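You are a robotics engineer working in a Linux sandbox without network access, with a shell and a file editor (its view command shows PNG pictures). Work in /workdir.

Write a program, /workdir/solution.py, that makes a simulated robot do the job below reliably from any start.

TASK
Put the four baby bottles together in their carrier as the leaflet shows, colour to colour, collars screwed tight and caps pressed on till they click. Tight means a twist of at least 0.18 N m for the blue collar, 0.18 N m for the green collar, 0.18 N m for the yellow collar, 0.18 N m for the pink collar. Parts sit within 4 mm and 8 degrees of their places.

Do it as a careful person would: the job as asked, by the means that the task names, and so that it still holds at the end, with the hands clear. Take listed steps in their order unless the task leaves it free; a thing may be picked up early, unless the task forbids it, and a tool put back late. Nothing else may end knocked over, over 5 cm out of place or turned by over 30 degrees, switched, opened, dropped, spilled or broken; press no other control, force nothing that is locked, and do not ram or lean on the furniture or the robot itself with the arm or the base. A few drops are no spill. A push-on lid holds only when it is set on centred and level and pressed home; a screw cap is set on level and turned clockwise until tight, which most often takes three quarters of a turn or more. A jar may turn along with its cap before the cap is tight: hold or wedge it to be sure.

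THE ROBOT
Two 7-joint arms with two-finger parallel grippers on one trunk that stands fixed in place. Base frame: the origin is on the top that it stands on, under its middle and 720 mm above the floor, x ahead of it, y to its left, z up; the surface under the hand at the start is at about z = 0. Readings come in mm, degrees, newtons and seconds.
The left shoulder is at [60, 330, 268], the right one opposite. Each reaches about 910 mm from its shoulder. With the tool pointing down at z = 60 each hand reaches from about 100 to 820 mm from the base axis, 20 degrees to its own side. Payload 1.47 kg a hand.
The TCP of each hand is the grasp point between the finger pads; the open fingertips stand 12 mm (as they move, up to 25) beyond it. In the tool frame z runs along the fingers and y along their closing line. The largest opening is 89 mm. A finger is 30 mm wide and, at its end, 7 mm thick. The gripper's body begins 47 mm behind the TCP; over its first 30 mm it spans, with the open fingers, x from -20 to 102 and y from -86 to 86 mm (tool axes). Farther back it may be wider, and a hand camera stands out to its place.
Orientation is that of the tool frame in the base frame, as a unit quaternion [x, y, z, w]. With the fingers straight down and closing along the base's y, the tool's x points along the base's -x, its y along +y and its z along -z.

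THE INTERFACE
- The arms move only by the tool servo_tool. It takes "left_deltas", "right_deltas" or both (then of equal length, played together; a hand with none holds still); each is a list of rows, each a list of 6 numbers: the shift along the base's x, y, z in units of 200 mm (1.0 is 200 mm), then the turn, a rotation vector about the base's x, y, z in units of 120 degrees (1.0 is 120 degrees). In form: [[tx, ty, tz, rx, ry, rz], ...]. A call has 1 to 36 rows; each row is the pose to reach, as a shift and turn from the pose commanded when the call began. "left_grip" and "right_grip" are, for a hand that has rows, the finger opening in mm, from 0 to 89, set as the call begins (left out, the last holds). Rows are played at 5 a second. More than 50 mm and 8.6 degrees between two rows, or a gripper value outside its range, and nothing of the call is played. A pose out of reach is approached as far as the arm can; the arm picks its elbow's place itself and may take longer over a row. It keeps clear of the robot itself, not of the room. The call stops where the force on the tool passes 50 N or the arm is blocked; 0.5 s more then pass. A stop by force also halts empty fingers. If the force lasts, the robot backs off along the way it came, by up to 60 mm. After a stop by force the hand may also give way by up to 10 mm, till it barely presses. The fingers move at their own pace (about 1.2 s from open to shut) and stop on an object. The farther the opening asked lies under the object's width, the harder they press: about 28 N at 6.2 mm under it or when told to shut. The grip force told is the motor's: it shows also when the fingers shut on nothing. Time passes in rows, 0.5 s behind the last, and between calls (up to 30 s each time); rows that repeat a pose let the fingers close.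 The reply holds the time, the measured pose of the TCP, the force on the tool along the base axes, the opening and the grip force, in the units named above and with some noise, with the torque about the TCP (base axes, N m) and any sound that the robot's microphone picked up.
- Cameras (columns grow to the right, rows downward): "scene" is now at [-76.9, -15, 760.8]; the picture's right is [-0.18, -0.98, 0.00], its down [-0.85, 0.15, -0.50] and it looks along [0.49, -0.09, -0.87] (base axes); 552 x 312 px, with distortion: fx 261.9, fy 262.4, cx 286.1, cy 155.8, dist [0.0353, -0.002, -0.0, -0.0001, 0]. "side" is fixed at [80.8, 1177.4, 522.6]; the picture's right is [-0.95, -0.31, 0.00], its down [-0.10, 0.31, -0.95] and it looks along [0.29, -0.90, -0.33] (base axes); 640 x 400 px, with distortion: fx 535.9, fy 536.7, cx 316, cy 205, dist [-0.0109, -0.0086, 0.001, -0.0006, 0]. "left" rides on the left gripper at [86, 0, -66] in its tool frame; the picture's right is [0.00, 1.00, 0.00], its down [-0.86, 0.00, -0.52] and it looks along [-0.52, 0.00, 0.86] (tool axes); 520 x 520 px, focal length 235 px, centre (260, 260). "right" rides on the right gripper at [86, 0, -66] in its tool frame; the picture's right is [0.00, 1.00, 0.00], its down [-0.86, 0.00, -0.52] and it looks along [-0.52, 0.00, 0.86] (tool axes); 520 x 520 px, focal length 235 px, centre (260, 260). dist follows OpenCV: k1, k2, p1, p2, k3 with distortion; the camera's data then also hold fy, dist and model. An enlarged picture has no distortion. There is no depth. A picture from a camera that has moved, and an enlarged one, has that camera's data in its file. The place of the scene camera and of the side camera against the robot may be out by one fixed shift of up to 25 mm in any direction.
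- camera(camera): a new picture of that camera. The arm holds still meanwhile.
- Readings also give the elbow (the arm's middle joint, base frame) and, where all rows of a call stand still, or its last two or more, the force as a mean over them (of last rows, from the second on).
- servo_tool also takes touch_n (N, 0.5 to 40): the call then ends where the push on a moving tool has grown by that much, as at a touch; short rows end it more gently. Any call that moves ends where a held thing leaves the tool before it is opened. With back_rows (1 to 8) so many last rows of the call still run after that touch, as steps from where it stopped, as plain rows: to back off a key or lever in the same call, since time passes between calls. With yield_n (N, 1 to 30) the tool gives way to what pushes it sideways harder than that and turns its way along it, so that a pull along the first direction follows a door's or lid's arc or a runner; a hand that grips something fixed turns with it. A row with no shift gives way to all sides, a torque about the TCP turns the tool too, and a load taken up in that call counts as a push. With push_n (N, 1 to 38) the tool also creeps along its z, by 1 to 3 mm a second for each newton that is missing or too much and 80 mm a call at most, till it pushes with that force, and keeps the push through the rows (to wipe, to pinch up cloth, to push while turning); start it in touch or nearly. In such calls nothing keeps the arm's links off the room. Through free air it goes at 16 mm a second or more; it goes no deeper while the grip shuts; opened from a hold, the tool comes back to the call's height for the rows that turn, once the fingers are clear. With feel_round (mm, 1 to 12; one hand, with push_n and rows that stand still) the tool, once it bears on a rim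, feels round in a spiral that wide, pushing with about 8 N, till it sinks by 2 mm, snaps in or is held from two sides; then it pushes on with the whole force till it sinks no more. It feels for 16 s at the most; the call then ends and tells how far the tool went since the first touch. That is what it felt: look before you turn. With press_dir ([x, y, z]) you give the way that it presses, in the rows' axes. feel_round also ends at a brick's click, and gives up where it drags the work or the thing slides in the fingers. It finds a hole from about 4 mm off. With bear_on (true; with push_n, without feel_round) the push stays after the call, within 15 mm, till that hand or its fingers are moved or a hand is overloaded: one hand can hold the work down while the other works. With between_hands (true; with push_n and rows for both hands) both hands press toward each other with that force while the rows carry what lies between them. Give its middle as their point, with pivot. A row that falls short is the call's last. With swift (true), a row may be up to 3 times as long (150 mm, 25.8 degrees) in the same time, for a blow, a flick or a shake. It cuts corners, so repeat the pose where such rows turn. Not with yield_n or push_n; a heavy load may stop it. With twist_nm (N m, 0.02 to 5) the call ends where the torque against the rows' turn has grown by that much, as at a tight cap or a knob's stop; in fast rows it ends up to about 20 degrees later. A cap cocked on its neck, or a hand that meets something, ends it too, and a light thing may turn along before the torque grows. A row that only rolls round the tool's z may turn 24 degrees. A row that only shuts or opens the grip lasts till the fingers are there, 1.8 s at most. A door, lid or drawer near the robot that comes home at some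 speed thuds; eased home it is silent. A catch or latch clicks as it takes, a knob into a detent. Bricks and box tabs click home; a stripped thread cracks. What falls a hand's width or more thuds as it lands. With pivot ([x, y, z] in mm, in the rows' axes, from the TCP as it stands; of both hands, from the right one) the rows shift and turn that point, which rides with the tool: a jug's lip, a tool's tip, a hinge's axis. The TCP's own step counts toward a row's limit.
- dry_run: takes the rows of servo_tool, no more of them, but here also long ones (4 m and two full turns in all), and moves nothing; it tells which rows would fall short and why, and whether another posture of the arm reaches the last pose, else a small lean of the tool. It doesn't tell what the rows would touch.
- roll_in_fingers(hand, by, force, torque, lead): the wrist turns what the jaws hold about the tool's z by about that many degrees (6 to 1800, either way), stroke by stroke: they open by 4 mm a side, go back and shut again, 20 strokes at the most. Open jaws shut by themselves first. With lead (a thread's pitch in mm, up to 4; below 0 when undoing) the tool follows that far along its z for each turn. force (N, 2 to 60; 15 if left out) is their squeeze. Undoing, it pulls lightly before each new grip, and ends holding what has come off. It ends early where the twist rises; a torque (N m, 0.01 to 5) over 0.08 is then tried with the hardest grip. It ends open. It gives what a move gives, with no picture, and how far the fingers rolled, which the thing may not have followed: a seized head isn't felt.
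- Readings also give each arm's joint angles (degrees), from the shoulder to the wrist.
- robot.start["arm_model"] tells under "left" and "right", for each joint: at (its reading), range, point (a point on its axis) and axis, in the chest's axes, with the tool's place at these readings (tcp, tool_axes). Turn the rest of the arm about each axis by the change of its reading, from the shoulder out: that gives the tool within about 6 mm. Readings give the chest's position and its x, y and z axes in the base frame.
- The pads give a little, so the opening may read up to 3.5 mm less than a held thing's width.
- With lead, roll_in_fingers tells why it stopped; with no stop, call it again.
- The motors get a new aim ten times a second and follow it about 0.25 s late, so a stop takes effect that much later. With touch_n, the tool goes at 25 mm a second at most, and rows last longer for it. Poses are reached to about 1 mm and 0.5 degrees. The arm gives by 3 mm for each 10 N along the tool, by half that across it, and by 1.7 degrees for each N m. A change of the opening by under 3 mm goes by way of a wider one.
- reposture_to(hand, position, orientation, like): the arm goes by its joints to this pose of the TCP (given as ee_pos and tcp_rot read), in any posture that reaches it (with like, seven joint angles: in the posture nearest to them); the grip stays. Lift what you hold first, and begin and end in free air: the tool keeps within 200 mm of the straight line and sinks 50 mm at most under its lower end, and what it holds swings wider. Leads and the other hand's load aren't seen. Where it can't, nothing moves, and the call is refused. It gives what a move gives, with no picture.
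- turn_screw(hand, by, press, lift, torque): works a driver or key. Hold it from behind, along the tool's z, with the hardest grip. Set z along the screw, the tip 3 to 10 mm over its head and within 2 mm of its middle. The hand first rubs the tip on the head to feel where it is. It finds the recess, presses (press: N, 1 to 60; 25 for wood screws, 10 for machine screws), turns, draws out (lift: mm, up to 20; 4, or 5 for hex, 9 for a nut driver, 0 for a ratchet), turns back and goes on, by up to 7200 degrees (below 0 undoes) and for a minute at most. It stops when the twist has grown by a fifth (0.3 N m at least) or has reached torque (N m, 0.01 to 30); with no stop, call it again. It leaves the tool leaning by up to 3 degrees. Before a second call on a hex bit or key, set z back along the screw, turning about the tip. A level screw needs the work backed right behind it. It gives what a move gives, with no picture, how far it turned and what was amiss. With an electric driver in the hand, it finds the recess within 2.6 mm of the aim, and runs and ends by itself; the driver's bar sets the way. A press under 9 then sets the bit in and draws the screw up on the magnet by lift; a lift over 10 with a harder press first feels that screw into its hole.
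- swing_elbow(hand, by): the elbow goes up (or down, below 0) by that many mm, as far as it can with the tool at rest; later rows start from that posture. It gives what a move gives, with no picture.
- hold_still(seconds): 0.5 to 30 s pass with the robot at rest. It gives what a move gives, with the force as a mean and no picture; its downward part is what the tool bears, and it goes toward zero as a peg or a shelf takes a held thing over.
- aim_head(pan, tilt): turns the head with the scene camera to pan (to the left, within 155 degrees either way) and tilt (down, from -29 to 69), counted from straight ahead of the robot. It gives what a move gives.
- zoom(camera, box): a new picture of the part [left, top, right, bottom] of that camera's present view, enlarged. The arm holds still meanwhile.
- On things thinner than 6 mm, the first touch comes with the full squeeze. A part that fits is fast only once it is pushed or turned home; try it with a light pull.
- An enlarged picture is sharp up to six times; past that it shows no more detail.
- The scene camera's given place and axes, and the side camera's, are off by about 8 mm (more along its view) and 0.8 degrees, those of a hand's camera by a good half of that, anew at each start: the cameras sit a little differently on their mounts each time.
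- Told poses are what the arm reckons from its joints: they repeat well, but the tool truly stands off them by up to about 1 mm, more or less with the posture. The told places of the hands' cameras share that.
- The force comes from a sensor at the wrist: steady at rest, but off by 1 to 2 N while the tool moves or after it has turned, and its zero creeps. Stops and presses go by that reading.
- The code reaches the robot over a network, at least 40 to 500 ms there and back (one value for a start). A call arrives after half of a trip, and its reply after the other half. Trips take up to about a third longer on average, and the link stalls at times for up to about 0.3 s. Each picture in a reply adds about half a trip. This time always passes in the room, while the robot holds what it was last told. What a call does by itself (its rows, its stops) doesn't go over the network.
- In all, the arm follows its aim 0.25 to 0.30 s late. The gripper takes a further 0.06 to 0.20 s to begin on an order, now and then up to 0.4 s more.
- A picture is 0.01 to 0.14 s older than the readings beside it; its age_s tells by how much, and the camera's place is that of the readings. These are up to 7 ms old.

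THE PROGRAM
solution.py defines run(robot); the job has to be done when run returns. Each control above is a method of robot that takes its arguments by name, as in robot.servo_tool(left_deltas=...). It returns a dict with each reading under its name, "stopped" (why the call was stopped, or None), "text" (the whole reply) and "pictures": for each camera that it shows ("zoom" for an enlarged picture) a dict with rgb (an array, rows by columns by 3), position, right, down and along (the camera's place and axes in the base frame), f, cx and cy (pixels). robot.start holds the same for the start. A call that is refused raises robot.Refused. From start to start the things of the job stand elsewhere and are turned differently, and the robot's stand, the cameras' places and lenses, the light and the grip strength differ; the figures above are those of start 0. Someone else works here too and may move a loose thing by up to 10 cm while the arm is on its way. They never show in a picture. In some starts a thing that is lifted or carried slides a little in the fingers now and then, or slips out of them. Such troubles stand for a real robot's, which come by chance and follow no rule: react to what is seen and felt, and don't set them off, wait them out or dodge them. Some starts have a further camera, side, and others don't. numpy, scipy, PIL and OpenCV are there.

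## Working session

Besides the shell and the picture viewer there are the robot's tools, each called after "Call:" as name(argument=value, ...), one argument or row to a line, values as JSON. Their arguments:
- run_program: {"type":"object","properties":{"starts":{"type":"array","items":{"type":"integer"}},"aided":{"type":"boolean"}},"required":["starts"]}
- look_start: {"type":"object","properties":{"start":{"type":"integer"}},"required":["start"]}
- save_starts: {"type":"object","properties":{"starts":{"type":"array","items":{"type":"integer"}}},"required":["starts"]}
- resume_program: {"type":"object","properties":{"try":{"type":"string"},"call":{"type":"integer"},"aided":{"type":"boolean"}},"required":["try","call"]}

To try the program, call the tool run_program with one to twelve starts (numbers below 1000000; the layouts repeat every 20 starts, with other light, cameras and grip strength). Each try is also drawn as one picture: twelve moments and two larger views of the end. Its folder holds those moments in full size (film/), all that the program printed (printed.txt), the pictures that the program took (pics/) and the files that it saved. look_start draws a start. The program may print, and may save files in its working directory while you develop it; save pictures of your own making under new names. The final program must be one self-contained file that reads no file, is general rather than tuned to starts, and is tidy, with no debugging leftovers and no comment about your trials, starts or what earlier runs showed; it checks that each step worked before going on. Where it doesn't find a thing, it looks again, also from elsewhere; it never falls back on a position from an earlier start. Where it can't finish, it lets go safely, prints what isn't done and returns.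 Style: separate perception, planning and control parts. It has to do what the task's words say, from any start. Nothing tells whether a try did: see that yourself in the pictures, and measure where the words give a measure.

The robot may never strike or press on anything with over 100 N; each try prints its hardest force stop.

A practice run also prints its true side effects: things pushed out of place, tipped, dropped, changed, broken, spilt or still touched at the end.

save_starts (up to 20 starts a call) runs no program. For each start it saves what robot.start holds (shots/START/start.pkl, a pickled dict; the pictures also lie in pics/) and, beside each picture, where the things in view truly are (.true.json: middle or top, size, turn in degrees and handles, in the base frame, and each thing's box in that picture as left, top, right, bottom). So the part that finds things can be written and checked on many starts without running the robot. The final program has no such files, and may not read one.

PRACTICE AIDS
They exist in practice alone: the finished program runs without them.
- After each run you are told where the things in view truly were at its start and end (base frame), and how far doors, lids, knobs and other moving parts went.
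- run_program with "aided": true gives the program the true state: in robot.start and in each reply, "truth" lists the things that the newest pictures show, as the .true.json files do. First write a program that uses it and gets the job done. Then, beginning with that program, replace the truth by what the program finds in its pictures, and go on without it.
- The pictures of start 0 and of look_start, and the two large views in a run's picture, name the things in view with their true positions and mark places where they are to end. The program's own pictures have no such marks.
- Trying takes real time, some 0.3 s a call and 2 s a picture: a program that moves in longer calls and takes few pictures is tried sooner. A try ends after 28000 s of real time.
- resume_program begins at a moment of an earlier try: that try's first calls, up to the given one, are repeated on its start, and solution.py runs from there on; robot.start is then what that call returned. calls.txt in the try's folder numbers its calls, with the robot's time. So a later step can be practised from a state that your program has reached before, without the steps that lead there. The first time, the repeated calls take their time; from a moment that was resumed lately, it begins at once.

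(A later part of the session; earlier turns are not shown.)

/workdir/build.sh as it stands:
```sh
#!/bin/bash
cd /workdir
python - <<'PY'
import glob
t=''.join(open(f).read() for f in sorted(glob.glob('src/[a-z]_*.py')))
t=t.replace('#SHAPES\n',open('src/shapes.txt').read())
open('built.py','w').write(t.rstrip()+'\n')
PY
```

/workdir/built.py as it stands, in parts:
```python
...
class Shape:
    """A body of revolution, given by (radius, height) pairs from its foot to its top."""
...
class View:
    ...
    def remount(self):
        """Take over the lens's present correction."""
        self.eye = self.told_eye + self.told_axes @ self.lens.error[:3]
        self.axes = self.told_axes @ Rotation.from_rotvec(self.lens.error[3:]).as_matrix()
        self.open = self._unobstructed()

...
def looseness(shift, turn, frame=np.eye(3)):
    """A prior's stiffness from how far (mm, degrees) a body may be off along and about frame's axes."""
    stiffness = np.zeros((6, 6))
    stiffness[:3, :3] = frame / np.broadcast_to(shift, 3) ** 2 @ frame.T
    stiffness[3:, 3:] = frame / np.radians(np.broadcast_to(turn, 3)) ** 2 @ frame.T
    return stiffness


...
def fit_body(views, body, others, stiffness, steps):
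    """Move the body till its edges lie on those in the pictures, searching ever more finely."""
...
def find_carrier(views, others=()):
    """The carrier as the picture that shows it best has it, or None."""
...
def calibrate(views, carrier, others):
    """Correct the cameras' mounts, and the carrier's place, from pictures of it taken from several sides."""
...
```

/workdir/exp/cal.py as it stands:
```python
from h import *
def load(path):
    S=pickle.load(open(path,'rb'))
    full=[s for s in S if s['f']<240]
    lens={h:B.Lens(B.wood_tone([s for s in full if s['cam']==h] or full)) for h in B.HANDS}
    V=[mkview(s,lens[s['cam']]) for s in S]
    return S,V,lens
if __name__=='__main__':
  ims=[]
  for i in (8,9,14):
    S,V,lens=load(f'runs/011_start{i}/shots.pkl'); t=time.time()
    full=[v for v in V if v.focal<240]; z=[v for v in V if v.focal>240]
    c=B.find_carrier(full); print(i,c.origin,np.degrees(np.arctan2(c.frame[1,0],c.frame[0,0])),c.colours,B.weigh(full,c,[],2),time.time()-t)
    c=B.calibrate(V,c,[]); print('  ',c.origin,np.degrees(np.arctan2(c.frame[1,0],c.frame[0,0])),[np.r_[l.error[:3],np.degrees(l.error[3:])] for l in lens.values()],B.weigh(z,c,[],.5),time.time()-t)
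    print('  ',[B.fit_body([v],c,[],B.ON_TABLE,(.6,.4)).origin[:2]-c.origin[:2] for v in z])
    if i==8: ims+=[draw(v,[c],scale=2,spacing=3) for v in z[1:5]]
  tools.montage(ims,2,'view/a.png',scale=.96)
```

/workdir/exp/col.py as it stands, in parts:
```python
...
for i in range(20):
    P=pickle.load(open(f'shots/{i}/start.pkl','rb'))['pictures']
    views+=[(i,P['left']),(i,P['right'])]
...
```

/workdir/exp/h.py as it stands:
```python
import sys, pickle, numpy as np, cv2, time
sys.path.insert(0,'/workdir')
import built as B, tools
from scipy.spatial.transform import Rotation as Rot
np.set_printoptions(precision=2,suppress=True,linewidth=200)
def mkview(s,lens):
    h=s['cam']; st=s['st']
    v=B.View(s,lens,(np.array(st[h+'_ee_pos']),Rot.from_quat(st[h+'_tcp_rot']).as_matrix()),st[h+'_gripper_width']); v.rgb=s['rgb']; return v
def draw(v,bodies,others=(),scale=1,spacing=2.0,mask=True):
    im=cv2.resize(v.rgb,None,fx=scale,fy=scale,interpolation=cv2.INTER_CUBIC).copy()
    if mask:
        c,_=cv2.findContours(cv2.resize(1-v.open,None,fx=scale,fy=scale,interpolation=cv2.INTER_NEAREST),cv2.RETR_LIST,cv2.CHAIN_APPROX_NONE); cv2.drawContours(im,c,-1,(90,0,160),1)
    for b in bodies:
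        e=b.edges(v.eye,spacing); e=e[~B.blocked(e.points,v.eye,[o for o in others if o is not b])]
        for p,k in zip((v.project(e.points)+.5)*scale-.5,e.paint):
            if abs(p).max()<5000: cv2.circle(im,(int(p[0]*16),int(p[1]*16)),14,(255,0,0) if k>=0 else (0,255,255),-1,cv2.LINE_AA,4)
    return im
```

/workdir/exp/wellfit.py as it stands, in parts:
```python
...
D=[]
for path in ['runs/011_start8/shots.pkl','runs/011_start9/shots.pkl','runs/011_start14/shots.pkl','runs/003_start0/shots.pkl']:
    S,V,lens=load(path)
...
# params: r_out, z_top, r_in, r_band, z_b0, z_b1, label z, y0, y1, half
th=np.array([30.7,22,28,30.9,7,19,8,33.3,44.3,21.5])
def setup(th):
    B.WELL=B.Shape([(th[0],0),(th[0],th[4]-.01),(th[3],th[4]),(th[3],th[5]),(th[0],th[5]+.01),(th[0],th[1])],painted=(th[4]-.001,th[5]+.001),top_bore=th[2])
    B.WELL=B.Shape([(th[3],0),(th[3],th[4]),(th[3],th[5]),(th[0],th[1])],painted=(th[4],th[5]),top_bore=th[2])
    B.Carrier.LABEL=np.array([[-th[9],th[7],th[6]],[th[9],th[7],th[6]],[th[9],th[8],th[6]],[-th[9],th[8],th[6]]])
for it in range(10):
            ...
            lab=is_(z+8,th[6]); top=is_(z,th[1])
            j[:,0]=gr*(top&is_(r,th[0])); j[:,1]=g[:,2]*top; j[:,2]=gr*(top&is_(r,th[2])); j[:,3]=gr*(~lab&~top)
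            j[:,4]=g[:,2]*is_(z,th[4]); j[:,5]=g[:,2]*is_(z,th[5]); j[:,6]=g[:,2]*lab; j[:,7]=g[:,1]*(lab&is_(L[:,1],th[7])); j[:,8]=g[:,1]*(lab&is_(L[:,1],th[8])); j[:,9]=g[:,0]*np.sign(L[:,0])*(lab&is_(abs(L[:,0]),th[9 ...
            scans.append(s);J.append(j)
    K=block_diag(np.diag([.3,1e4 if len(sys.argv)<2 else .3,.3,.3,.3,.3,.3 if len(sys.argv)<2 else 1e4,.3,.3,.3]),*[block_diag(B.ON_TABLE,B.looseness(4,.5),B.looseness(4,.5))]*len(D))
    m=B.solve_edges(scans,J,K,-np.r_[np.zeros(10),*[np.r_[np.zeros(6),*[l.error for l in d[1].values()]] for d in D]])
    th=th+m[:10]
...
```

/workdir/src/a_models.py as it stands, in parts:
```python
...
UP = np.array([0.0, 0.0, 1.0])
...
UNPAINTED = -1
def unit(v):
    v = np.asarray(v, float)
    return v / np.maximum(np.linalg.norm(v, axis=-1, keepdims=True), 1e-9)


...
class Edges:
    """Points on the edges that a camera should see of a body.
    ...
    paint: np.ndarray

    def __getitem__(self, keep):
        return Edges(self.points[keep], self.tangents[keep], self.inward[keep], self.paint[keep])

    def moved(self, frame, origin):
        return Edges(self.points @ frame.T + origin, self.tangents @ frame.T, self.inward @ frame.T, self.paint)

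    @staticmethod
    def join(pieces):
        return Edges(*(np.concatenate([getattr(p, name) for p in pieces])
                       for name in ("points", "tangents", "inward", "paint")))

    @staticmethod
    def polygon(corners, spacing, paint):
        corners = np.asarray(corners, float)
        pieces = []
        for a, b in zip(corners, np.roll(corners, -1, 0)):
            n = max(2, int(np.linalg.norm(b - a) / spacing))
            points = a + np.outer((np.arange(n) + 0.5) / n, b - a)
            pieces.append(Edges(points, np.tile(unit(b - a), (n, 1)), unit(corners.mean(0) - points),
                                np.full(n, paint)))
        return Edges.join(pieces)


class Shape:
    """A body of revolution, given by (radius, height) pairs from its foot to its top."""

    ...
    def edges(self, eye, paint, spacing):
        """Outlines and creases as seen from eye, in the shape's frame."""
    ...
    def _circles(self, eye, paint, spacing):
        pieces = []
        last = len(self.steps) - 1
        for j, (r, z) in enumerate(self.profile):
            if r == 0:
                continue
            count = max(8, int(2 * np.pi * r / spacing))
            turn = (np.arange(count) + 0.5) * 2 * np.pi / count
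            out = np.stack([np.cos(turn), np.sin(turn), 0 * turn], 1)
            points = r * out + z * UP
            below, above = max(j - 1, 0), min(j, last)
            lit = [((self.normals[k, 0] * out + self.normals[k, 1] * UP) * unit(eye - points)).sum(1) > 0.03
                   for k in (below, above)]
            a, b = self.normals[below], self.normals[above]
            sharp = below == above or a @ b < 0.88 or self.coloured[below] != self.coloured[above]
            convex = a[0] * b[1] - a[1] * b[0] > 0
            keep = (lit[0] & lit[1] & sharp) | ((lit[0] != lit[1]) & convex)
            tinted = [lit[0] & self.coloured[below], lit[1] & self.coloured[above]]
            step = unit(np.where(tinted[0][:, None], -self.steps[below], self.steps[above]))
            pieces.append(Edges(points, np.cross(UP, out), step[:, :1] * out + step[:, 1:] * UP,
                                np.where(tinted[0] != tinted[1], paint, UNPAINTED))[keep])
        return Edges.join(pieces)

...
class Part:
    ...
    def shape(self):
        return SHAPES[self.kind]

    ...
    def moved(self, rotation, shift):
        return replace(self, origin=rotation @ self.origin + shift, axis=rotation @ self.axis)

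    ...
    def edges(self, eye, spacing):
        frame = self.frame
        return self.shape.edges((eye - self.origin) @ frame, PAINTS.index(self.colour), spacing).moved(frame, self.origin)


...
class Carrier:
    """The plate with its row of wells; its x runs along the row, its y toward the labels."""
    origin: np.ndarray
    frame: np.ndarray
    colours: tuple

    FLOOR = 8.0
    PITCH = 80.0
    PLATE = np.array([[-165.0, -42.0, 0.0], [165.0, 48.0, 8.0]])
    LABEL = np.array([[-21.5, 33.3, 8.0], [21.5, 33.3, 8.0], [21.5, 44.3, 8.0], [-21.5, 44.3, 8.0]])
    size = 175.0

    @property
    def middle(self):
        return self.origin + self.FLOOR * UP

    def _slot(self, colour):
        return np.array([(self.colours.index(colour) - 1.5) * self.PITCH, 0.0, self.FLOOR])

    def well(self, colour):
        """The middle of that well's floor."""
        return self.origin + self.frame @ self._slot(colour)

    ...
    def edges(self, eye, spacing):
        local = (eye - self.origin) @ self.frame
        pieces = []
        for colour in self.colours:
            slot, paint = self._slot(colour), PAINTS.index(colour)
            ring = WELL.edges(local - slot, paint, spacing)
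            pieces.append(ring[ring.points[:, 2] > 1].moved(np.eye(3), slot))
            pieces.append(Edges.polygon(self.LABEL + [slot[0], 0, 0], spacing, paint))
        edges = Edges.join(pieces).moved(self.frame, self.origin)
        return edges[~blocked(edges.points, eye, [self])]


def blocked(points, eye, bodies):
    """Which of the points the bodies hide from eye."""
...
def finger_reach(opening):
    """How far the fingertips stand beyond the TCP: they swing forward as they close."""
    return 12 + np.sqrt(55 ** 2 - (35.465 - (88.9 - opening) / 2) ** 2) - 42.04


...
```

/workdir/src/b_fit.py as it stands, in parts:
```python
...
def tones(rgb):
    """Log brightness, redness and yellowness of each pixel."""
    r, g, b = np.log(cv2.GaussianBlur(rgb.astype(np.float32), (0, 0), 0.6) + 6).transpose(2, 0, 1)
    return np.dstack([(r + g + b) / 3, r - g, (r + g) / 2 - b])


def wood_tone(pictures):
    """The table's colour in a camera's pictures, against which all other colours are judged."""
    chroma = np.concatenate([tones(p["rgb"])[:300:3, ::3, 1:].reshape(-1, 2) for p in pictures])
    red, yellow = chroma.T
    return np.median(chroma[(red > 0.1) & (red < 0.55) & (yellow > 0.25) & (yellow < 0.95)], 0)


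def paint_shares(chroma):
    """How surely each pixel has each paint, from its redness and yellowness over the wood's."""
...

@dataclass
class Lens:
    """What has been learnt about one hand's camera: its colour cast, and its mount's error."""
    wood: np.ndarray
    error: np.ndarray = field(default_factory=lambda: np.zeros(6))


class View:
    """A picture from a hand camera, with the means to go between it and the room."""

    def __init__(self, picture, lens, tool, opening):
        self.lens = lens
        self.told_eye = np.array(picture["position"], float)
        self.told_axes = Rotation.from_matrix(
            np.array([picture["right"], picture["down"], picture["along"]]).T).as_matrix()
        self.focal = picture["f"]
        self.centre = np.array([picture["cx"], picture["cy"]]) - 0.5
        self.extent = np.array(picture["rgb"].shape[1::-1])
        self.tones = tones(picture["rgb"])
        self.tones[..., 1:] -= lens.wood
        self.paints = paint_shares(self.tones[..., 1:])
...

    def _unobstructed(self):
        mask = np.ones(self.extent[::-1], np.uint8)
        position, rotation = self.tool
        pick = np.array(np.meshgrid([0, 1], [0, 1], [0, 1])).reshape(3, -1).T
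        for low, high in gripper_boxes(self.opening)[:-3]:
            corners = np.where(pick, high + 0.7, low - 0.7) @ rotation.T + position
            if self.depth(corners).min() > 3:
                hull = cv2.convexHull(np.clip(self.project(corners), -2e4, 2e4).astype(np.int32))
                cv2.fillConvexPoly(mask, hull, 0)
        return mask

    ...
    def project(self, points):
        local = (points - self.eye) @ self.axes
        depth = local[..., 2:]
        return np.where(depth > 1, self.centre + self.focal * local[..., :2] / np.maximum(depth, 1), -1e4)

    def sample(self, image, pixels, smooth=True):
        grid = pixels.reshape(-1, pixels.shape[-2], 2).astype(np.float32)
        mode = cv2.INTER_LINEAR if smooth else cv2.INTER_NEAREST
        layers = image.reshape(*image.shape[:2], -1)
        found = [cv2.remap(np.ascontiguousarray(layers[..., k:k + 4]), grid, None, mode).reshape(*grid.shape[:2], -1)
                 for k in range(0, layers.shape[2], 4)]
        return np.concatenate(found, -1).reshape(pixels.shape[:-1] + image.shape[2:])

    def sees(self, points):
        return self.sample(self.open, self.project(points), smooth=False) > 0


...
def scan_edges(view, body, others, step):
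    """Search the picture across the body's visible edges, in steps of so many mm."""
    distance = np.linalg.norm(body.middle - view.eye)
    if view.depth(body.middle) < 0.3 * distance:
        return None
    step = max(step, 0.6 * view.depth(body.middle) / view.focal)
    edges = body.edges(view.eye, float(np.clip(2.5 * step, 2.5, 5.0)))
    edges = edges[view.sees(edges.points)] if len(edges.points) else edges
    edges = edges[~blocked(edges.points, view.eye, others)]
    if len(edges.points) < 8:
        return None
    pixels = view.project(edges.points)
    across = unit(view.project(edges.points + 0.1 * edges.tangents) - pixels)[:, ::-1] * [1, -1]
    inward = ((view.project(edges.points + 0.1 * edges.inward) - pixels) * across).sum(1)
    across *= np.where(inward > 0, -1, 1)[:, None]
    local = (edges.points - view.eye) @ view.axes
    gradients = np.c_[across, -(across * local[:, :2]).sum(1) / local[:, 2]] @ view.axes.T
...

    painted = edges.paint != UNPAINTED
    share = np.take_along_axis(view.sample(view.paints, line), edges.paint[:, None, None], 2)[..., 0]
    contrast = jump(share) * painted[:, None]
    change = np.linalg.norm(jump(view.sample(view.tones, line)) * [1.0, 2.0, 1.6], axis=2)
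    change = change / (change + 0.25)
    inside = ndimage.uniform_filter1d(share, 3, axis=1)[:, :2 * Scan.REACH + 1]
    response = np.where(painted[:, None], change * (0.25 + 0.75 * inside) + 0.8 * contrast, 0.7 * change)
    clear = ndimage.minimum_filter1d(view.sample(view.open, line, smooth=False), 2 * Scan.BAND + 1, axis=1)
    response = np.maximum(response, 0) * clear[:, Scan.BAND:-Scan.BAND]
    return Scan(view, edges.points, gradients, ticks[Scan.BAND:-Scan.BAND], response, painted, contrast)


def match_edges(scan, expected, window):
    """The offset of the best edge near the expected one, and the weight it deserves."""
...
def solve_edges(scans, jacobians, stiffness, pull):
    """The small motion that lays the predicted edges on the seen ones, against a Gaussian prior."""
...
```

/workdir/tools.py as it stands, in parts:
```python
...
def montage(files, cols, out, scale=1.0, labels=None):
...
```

View /workdir/view/a.png

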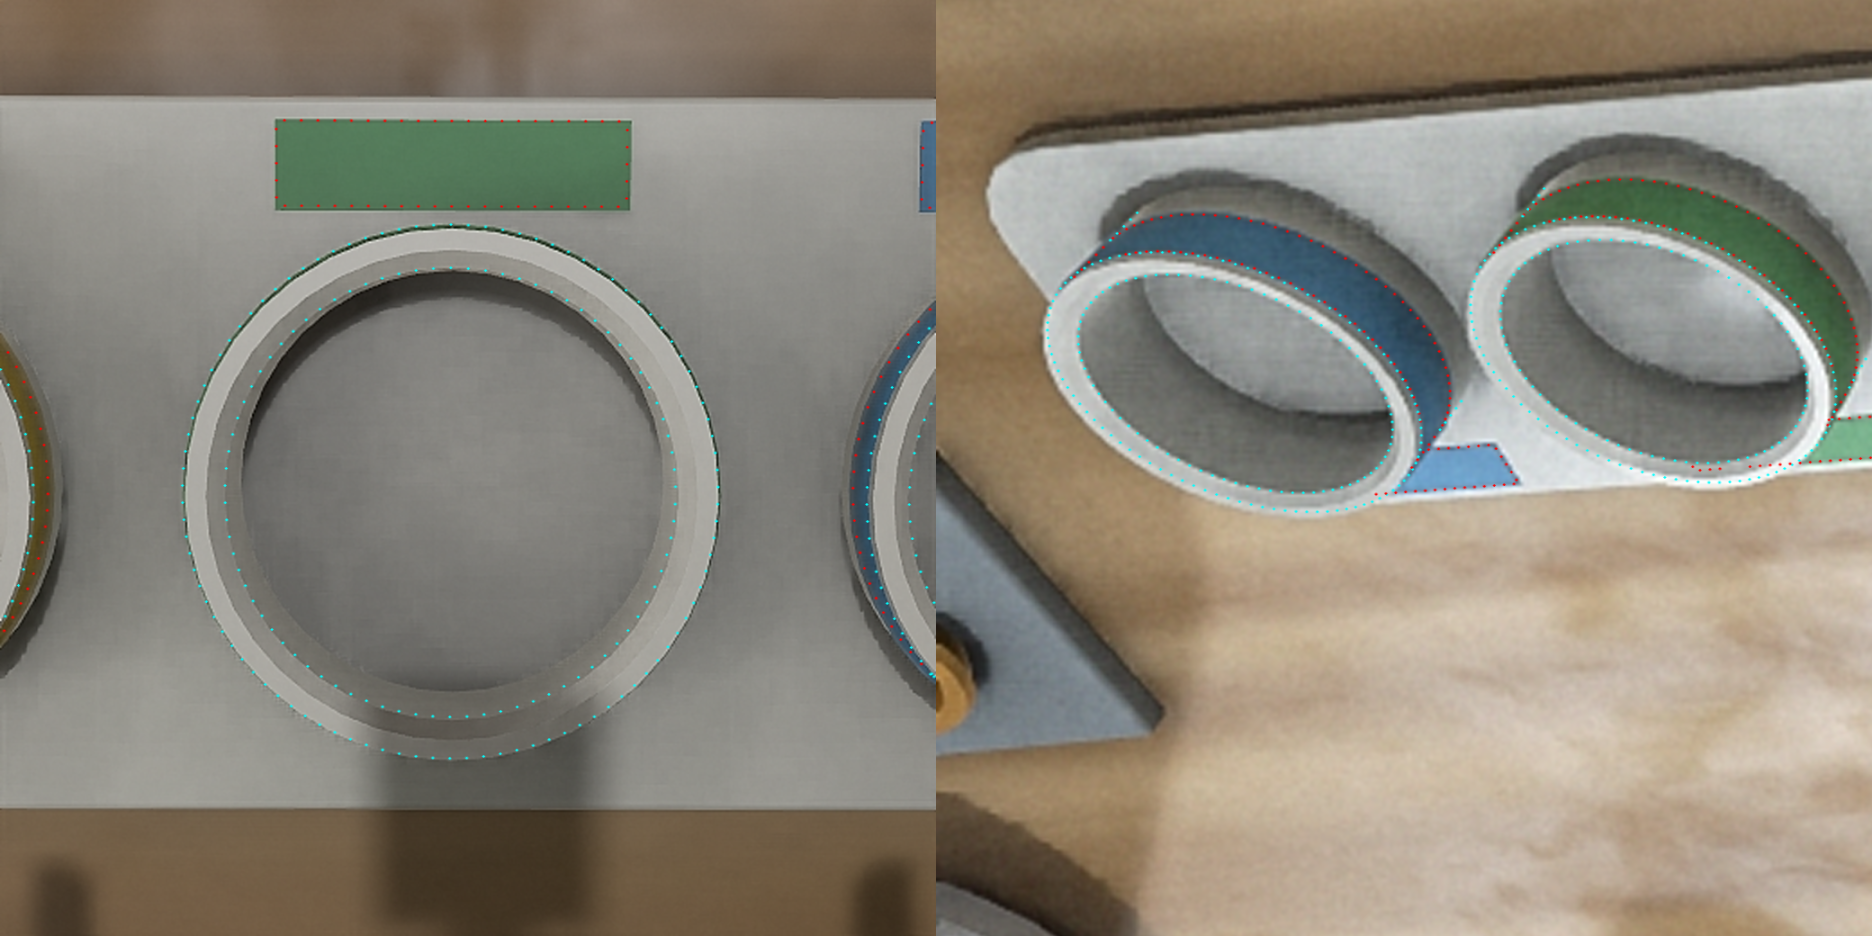

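```bash
cd /workdir; python - <<'EOF'
t=open('/workdir/src/a_models.py').read()
t=t.replace('''    @staticmethod
    def polygon(corners, spacing, paint):
        corners = np.asarray(corners, float)
        pieces = []
        for a, b in zip(corners, np.roll(corners, -1, 0)):
            n = max(2, int(np.linalg.norm(b - a) / spacing))
            points = a + np.outer((np.arange(n) + 0.5) / n, b - a)
            pieces.append(Edges(points, np.tile(unit(b - a), (n, 1)), unit(corners.mean(0) - points),
                                np.full(n, paint)))
        return Edges.join(pieces)
''','''    @staticmethod
    def line(start, end, spacing, inward=UP, paint=UNPAINTED):
        run = np.subtract(end, start)
        count = max(2, int(np.linalg.norm(run) / spacing))
        return Edges(start + np.outer((np.arange(count) + 0.5) / count, run), np.tile(unit(run), (count, 1)),
                     np.tile(inward, (count, 1)), np.full(count, paint))

    @staticmethod
    def polygon(corners, spacing, paint):
        return Edges.join([Edges.line(a, b, spacing, unit(corners.mean(0) - (a + b) / 2), paint)
                           for a, b in zip(corners, np.roll(corners, -1, 0))])

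    @staticmethod
    def circle(radius, height, spacing):
        count = max(8, int(2 * np.pi * radius / spacing))
        turn = (np.arange(count) + 0.5) * 2 * np.pi / count
        out = np.stack([np.cos(turn), np.sin(turn), np.zeros(count)], 1)
        return Edges(radius * out + height * UP, np.cross(UP, out), -out, np.full(count, UNPAINTED))
''')
t=t.replace('''            count = max(8, int(2 * np.pi * r / spacing))
            turn = (np.arange(count) + 0.5) * 2 * np.pi / count
            out = np.stack([np.cos(turn), np.sin(turn), 0 * turn], 1)
            points = r * out + z * UP
''','''            circle = Edges.circle(r, z, spacing)
            points, out = circle.points, -circle.inward
''').replace("pieces.append(Edges(points, np.cross(UP, out), step","pieces.append(Edges(points, circle.tangents, step")
t=t.replace('''    LABEL = np.array([[-21.5, 33.3, 8.0], [21.5, 33.3, 8.0], [21.5, 44.3, 8.0], [-21.5, 44.3, 8.0]])
''','''    LABEL = np.array([[-21.8, 34.1, 8.1], [21.8, 34.1, 8.1], [21.8, 44.8, 8.1], [-21.8, 44.8, 8.1]])
    BORE = (26.4, 20.0)
''')
t=t.replace('''        edges = Edges.join(pieces).moved(self.frame, self.origin)
        return edges[~blocked(edges.points, eye, [self])]
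''','''        edges = Edges.join(pieces).moved(self.frame, self.origin)
        bores = [Edges.circle(*self.BORE, spacing).moved(self.frame, self.well(colour)) for colour in self.colours]
        return Edges.join([edges[~blocked(edges.points, eye, [self])], *bores])
''')
open('/workdir/src/a_models.py','w').write(t)
t=open('/workdir/exp/wellfit.py').read()
t=t.replace("th=np.array([30.7,22,28,30.9,7,19,8,33.3,44.3,21.5])","th=np.array([31,22,28.4,31,8.3,19.1,8.1,34.1,44.8,21.8,26.4,20])").replace("10+18","12+18").replace("m[:10]","m[:12]").replace("np.zeros(10)","np.zeros(12)").replace(",.3,.3,.3]),*",",.3,.3,.3,.3,.3]),*")
t=t.replace("    B.Carrier.LABEL=","    B.Carrier.BORE=(th[10],th[11])\n    B.Carrier.LABEL=").replace("j[:,3]=gr*(~lab&~top)","bore=is_(r,th[10])&~lab; j[:,10]=gr*bore; j[:,11]=g[:,2]*bore; j[:,3]=gr*(~lab&~top&~bore)")
open('/workdir/exp/wellfit.py','w').write(t)
EOF
sed -i 's/^WELL = .*/WELL = Shape([(31.0, 0), (31.0, 8.3), (31.0, 19.1), (31.0, 22)], painted=(8.3, 19.1), top_bore=28.4)/' src/shapes.txt; ./build.sh;  python exp/wellfit.py | tail -5
python - <<'EOF'
import sys; sys.path.insert(0,'/workdir/exp')
from cal import *
S,V,lens=load('/workdir/runs/003_start0/shots.pkl')
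c=B.find_carrier([v for v in V[:9] if v.focal<240]); c=B.calibrate(V[:9],c,[])
ims=[cv2.resize(np.clip(s['rgb'][290:520,0:260].astype(float)**.7*6,0,255).astype(np.uint8),None,fx=3.6,fy=3.6,interpolation=cv2.INTER_CUBIC) for s in (S[0],S[4])]
tools.montage(ims,2,'/workdir/view/a.png'); print(lens['left'].error)
EOF
```

```text
[31.3  21.98 26.33 30.91 10.34 21.14 10.07 34.25 44.7  21.7  26.37 21.78]
[241.61 -27.91  -0.04] [array([-5.6 , -2.11, -7.4 , -0.37, -0.15, -0.51]), array([ -3.54,  -2.04, -10.31,  -0.03,   0.35,  -0.87])] Evidence(outline=0.6892943814517086, creases=0.7924565954899222, points=2104)
[355.76  15.07   0.04] [array([-1.84, -1.37,  2.55,  0.11, -0.18, -0.07]), array([-3.58,  3.93,  2.99, -0.12, -0.22, -0.02])] Evidence(outline=0.7359353955226926, creases=0.78, points=2294)
[ 378.64 -184.69   -0.05] [array([ 0.2 ,  3.14, -7.29, -0.45, -0.08, -0.48]), array([ 2.81,  8.91, -6.74, -0.4 ,  0.17,  0.16])] Evidence(outline=0.6711830297682472, creases=0.7452067452067452, points=1874)
[373.29 -68.93  -0.38] [array([ 0.26,  1.06,  2.2 , -0.02,  0.3 , -0.18]), array([0., 0., 0., 0., 0., 0.])] Evidence(outline=0.7290527479989188, creases=0.8079376328844791, points=445)
[0.79 1.06 3.5  0.   0.   0.  ]
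```

View /workdir/view/a.png

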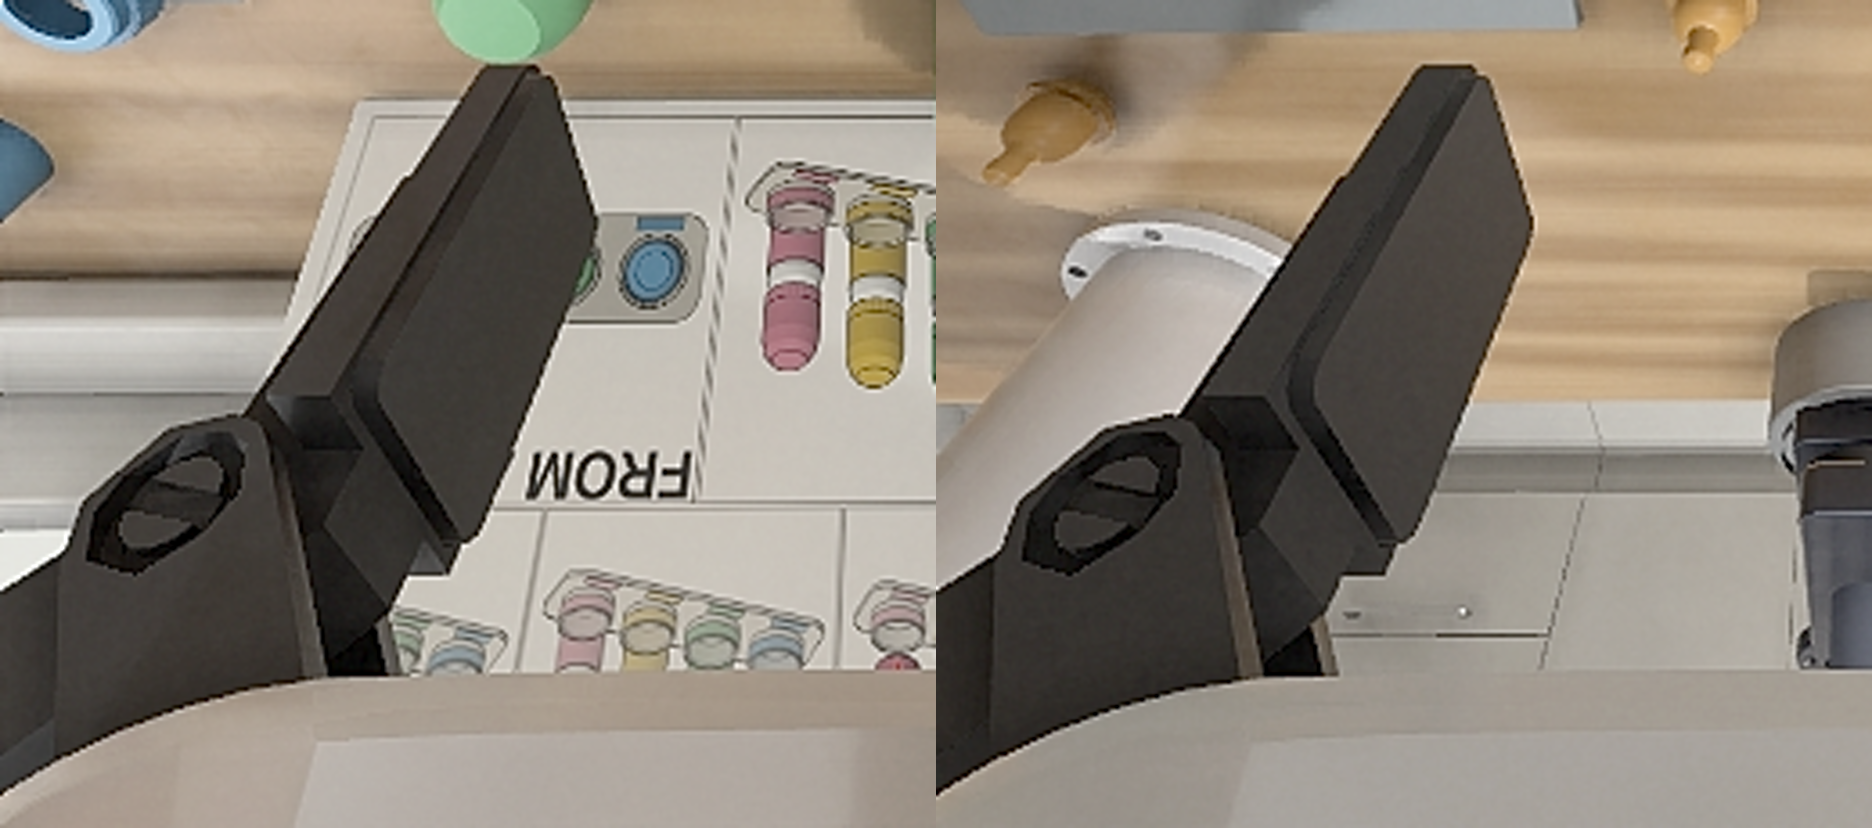

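```bash
cd /workdir; python - <<'EOF'
import sys; sys.path.insert(0,'/workdir/exp')
from cal import *
for path in ['runs/011_start8/shots.pkl','runs/011_start9/shots.pkl','runs/003_start0/shots.pkl']:
    S,V,lens=load(path)
    for s,v in zip(S,V):
        if v.focal<240:
            p,R=v.tool; M=R.T@v.told_axes; print(path[5:16],s['cam'],s['tag'],R.T@(v.told_eye-p),Rot.from_matrix(M@np.array([[0,1,0],[-.8557,0,-.5175],[-.5175,0,.8557]])).as_rotvec(degrees=True),s.get('age_s'))
print(S[0]['position'],S[0]['right'])
EOF
```

```text
011_start8/ left start [ 87.27  -0.06 -67.17] [0.02 0.14 0.13] 0.039
011_start8/ right start [ 86.   -0.2 -66. ] [0.09 0.03 0.1 ] 0.022
011_start8/ left survey0 [ 87.56  -0.14 -67.34] [0.05 0.08 0.19] 0.019
011_start8/ right survey0 [ 85.49  -0.46 -65.96] [0.1  0.16 0.07] 0.036
011_start8/ left survey1 [ 87.03   1.5  -66.45] [-0.03 -0.01  0.25] 0.031
011_start8/ right survey1 [ 86.33   0.45 -65.78] [ 0.08 -0.02  0.08] 0.021
011_start8/ left survey2 [ 85.51  -0.46 -66.83] [-0.05  0.06  0.16] 0.047
011_start8/ right survey2 [ 87.1    0.26 -66.13] [ 0.06 -0.05 -0.  ] 0.017
011_start8/ left survey3 [ 86.79  -1.75 -65.68] [ 0.08 -0.09 -0.  ] 0.022
011_start8/ right survey3 [ 86.59  -0.88 -65.88] [-0.08  0.12 -0.18] 0.026
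011_start9/ left start [ 86.4  -1.1 -67.1] [ 0.02  0.08 -0.02] 0.054
011_start9/ right start [ 86.1    0.67 -65.8 ] [0.04 0.07 0.08] 0.029
011_start9/ left survey0 [ 86.31  -0.9  -67.11] [-0.05  0.12  0.08] 0.04
011_start9/ right survey0 [ 86.1    0.42 -65.63] [ 0.08  0.11 -0.  ] 0.039
011_start9/ left survey1 [ 87.33   0.04 -66.46] [-0.04  0.04  0.11] 0.052
011_start9/ right survey1 [ 87.69  -0.07 -65.8 ] [-0.03 -0.17 -0.17] 0.051
011_start9/ left survey2 [ 86.18   0.72 -67.01] [-0.09  0.08  0.1 ] 0.055
011_start9/ right survey2 [ 86.67  -0.77 -65.78] [ 0.03 -0.04 -0.15] 0.043
011_start9/ left survey3 [ 85.68   0.23 -67.12] [-0.01 -0.1   0.08] 0.037
011_start9/ right survey3 [ 86.18  -0.61 -65.86] [-0.06 -0.03 -0.31] 0.046
003_start0/ left cal0 [ 86.9    0.53 -66.8 ] [-0.07 -0.01 -0.04] 0.047
003_start0/ left cal45 [ 86.41   0.77 -66.7 ] [-0.08 -0.1   0.01] 0.016
003_start0/ left cal90 [ 85.71   0.25 -66.92] [ 0.05 -0.07 -0.05] 0.028
003_start0/ left cal135 [ 85.54  -0.2  -66.98] [ 0.01  0.09 -0.04] 0.04
003_start0/ left cal180 [ 86.03  -0.6  -67.04] [ 0.04  0.11 -0.02] 0.018
003_start0/ left calt [ 87.21   0.57 -66.29] [-0.14  0.05 -0.05] 0.048
003_start0/ right side [ 87.13  -0.34 -66.42] [ 0.06 -0.05 -0.01] 0.024
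[282.8   0.7 266.5] [0. 1. 0.]
```

```bash
cd /workdir; cat > exp/modes.py <<'EOF'
from cal import *
M=np.array([[0,1,0],[-.8557,0,-.5175],[-.5175,0,.8557]]).T
B.WELL=B.Shape([(31.0, 0), (31.0, 8.3), (31.0, 19.1), (31.0, 22)], painted=(8.3, 19.1), top_bore=28.4)
old=B.Carrier.edges
def edges(s,eye,sp):
    e=old(s,eye,sp); return e[abs(e.points[:,2]-30)>.6]
B.Carrier.edges=edges
for path,T in [('runs/011_start8/shots.pkl',(242,-27.2)),('runs/011_start9/shots.pkl',(356,16.1)),('runs/011_start14/shots.pkl',(377,-185)),('runs/003_start0/shots.pkl',(373,-70))]:
  for mode in ('cam','tcp_pos','tcp_all'):
    S,V,lens=load(path)
    if '003' in path: V=V[:9]
    for v in V:
        p,R=v.tool
        if mode=='tcp_pos': v.told_eye=p+v.told_axes@M.T@[86.4,0,-66.4]
        if mode=='tcp_all': v.told_eye=p+R@[86.4,0,-66.4]; v.told_axes=Rot.from_matrix(R@M).as_matrix()
        v.remount()
    c=B.find_carrier([v for v in V if v.focal<240]); c=B.calibrate(V,c,[])
    z=[v for v in V if v.focal>240]
    r=np.array([B.fit_body([v],c,[],B.looseness([5,5,5],[.05,.05,3]),(.6,.4)).origin-c.origin for v in z])
    print(path[5:16],mode,c.origin[:2]-T,np.sqrt((r**2).mean(0)),[np.r_[l.error[:3],np.degrees(l.error[3:])] for l in lens.values()])
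print(list(S[3]['right']),list(S[3]['position']))
EOF
python exp/modes.py
```

```text
011_start8/ cam [-0.5  -0.67] [0.08 0.15 0.13] [array([-6.  , -3.42, -5.63, -0.4 , -0.12, -0.52]), array([-3.03, -3.31, -8.69, -0.06,  0.3 , -0.85])]
011_start8/ tcp_pos [-0.47 -0.15] [0.14 0.28 0.31] [array([-6.82, -3.29, -5.88, -0.36, -0.16, -0.31]), array([-2.36, -3.43, -8.03, -0.04,  0.16, -0.76])]
011_start8/ tcp_all [-0.05  0.56] [0.39 0.55 0.6 ] [array([-5.16, -4.64, -6.04, -0.51, -0.38, -0.25]), array([-0.8 , -3.57, -8.86, -0.06, -0.04, -0.83])]
011_start9/ cam [-0.29 -0.96] [0.13 0.66 0.72] [array([-2.07, -2.57,  4.19,  0.08, -0.16, -0.11]), array([-3.39,  2.51,  4.59, -0.17, -0.24,  0.01])]
011_start9/ tcp_pos [-0.38 -0.5 ] [0.08 0.17 0.19] [array([-1.89, -1.94,  3.2 ,  0.1 , -0.19, -0.11]), array([-3.06,  2.63,  4.06, -0.15, -0.29,  0.02])]
011_start9/ tcp_all [0.19 0.13] [0.23 0.55 0.54] [array([-2.36, -3.92,  3.33, -0.13, -0.09, -0.08]), array([-1.97,  2.94,  3.67, -0.16, -0.4 , -0.09])]
011_start14 cam [1.44 0.4 ] [0.09 0.66 0.53] [array([-0.19,  2.17, -5.44, -0.44, -0.05, -0.47]), array([ 2.58,  9.27, -5.36, -0.24,  0.22,  0.16])]
011_start14 tcp_pos [0.69 0.44] [0.19 1.05 0.93] [array([-0.74,  2.48, -6.41, -0.46, -0.07, -0.26]), array([ 2.68,  7.86, -4.88, -0.13,  0.18,  0.31])]
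011_start14 tcp_all [0.56 0.11] [0.41 2.07 1.86] [array([-2.69,  0.62, -5.54, -0.78,  0.05, -0.08]), array([ 2.97,  6.72, -5.28, -0.25,  0.18,  0.22])]
003_start0/ cam [-0.34  1.06] [0.12 0.12 0.1 ] [array([0.79, 1.04, 3.5 , 0.1 , 0.15, 0.12]), array([0., 0., 0., 0., 0., 0.])]
003_start0/ tcp_pos [0.22 0.28] [0.44 0.05 0.34] [array([0.84, 2.07, 3.48, 0.32, 0.17, 0.01]), array([0., 0., 0., 0., 0., 0.])]
003_start0/ tcp_all [0.23 0.03] [0.51 0.07 0.28] [array([ 0.7 ,  1.95,  3.47,  0.34,  0.29, -0.16]), array([0., 0., 0., 0., 0., 0.])]
[np.float64(-0.7069), np.float64(-0.7073), np.float64(-0.0005)] [np.float64(430.8), np.float64(-60.3), np.float64(266.3)]
```

```bash
cd /workdir; python - <<'EOF'
t=open('/workdir/src/b_fit.py').read()
a=t.index('@dataclass\nclass Lens'); b=t.index('    def _unobstructed')
t=t[:a]+'''def camera_axes(picture):
    return Rotation.from_matrix(np.array([picture["right"], picture["down"], picture["along"]]).T).as_matrix()


class Lens:
    """One hand's camera: how it rides on the tool, how far it is off that, and its colour cast."""

    def __init__(self, picture, tool):
        position, rotation = tool
        self.place = (np.array(picture["position"]) - position) @ rotation
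        self.axes = rotation.T @ camera_axes(picture)
        self.error = np.zeros(6)
        self.wood = wood_tone([picture])

    def on(self, tool):
        """The camera's place and axes for a pose of the tool."""
        position, rotation = tool
        eye = position + rotation @ (self.place + self.axes @ self.error[:3])
        return eye, rotation @ self.axes @ Rotation.from_rotvec(self.error[3:]).as_matrix()


class View:
    """A picture from a hand camera, with the means to go between it and the room."""

    def __init__(self, picture, lens, tcp, opening):
        self.picture, self.lens, self.opening = picture, lens, opening
        self.tool = (np.array(tcp, float), camera_axes(picture) @ lens.axes.T)
        self.focal = picture["f"]
        self.centre = np.array([picture["cx"], picture["cy"]]) - 0.5
        self.extent = np.array(picture["rgb"].shape[1::-1])
        self.recolour()
        self.remount()

    def recolour(self):
        """Take over the lens's present colour cast."""
        self.tones = tones(self.picture["rgb"])
        self.tones[..., 1:] -= self.lens.wood
        self.paints = paint_shares(self.tones[..., 1:])

    def remount(self):
        """Take over the lens's present correction."""
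        self.eye, self.axes = self.lens.on(self.tool)
        self.open = self._unobstructed()

'''+t[b:]
t=t.replace('''    edges = edges[view.sees(edges.points)] if len(edges.points) else edges
''','''    clear = np.ones_like(view.open) if isinstance(body, Fingers) else view.open
    edges = edges[view.sample(clear, view.project(edges.points), smooth=False) > 0]
''').replace("clear = ndimage.minimum_filter1d(view.sample(view.open, line,","clear = ndimage.minimum_filter1d(view.sample(clear, line,")
open('/workdir/src/b_fit.py','w').write(t)
t=open('/workdir/src/a_models.py').read()
t=t.replace("ring[ring.points[:, 2] > 1]","ring[ring.paint != UNPAINTED]")
t+='''
@dataclass
class Fingers:
    """The free edges of the two pads, which the hand's own camera sees."""
    tool: tuple
    opening: float

    @property
    def middle(self):
        return self.tool[0]

    def edges(self, eye, spacing):
        tip = finger_reach(self.opening) + TIP0
        lines = [line for pad in (-self.opening / 2-PAD0, self.opening / 2+PAD0) for line in (
            Edges.line([11, pad, tip], [-12, pad, tip], spacing / 2),
            Edges.line([X0, pad, tip - 3], [X0, pad, tip - 28], spacing / 2))]
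        return Edges.join(lines).moved(self.tool[1], self.tool[0])
TIP0,PAD0,X0=0,0,-15

'''
open('/workdir/src/a_models.py','w').write(t)
t=open('/workdir/exp/h.py').read()
a=t.index('def mkview'); b=t.index('def draw')
t=t[:a]+'''def tool(s):
    h=s['cam']; st=s['st']; return np.array(st[h+'_ee_pos']),Rot.from_quat(st[h+'_tcp_rot']).as_matrix()
def mkview(s,lens):
    v=B.View(s,lens,tool(s)[0],s['st'][s['cam']+'_gripper_width']); v.rgb=s['rgb']; return v
def load(path):
    S=pickle.load(open(path,'rb')); lens={}
    for h in B.HANDS:
        mine=[s for s in S if s['cam']==h]
        if not mine: continue
        lens[h]=B.Lens(mine[0],tool(mine[0])); lens[h].wood=B.wood_tone([s for s in mine if s['f']<240][:5] or mine)
    S=[s for s in S if s['cam'] in lens]
    return S,[mkview(s,lens[s['cam']]) for s in S],lens
'''+t[b:]
open('/workdir/exp/h.py','w').write(t)
EOF
./build.sh; cat > exp/fing.py <<'EOF'
from h import *
R=[]
for path in ['runs/011_start8/shots.pkl','runs/011_start9/shots.pkl','runs/011_start14/shots.pkl','runs/003_start0/shots.pkl']:
    S,V,lens=load(path)
    if '003' in path: V=V[:9]
    c=B.find_carrier([v for v in V if v.focal<240]); c=B.calibrate(V,c,[])
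    for h,l in lens.items():
        out=[]
        for v in V:
            if v.lens is not l or v.focal>240: continue
            s=B.scan_edges(v,B.Fingers(v.tool,v.opening),[],.45); g=s.gradients@v.tool[1]
            m=B.solve_edges([s],[g],np.eye(3)/25,np.zeros(3)); f,w=B.match_edges(s,g@m,2)
            out.append(np.r_[m,np.median(abs(f-g@m))])
        if out: print(path[5:16],h,np.mean(out,0),np.std(out,0)); R.append(np.mean(out,0))
print(np.mean(R,0),np.std(R,0))
# all start pictures, uncalibrated
R=[]
for i in range(20):
    st=pickle.load(open(f'shots/{i}/start.pkl','rb'))
    for h in B.HANDS:
        s=dict(st['pictures'][h],cam=h,st=st); l=B.Lens(s,tool(s)); l.place=np.array([86.4,0,-66.4]); v=mkview(s,l)
        g=v.tones[...,0]; best=None
        for x in np.arange(-12,13,2.):
          for y in np.arange(-12,13,2.):
            for z in np.arange(-12,13,2.):
                d=v.tool[1]@[x,y,z]
                if best is None: e=B.Fingers(v.tool,v.opening).edges(v.eye,8); L=(e.points-v.tool[0])@v.tool[1]; o=-np.sign(L[:,1])[:,None]*v.tool[1][:,1]*1.2; best=(-9,0)
                sc=np.minimum(v.sample(g,v.project(e.points+d+o))-v.sample(g,v.project(e.points+d-o)),.6).mean()
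                if sc>best[0]: best=(sc,np.array([x,y,z]))
        m=best[1]
        for _ in range(2):
            s=B.scan_edges(v,B.Fingers((v.tool[0]+v.tool[1]@m,v.tool[1]),v.opening),[],.45); m=m+B.solve_edges([s],[s.gradients@v.tool[1]],np.eye(3)/25,np.zeros(3))
        R.append(m)
print(np.mean(R,0),np.std(R,0))
EOF
python exp/fing.py
```

```text
011_start8/ left [ 0.72 -1.05 -1.01  0.05] [0.1  0.07 0.06 0.01]
011_start8/ right [ 1.07  0.25 -1.17  0.05] [0.14 0.06 0.14 0.01]
011_start9/ left [ 0.53  0.   -2.2   0.04] [0.07 0.02 0.03 0.01]
011_start9/ right [ 0.36  0.17 -0.8   0.05] [0.06 0.06 0.03 0.01]
011_start14 left [ 2.58 -0.38 -3.47  0.07] [0.6  0.3  0.61 0.03]
011_start14 right [-0.4  -0.29 -2.66  0.07] [0.14 0.04 0.08 0.01]
003_start0/ left [ 0.07  0.18 -1.43  0.04] [0.05 0.02 0.05 0.01]
[ 0.7  -0.16 -1.82  0.05] [0.88 0.43 0.91 0.01]
[ 1.76  0.92 -2.52] [3.94 3.21 5.38]
```

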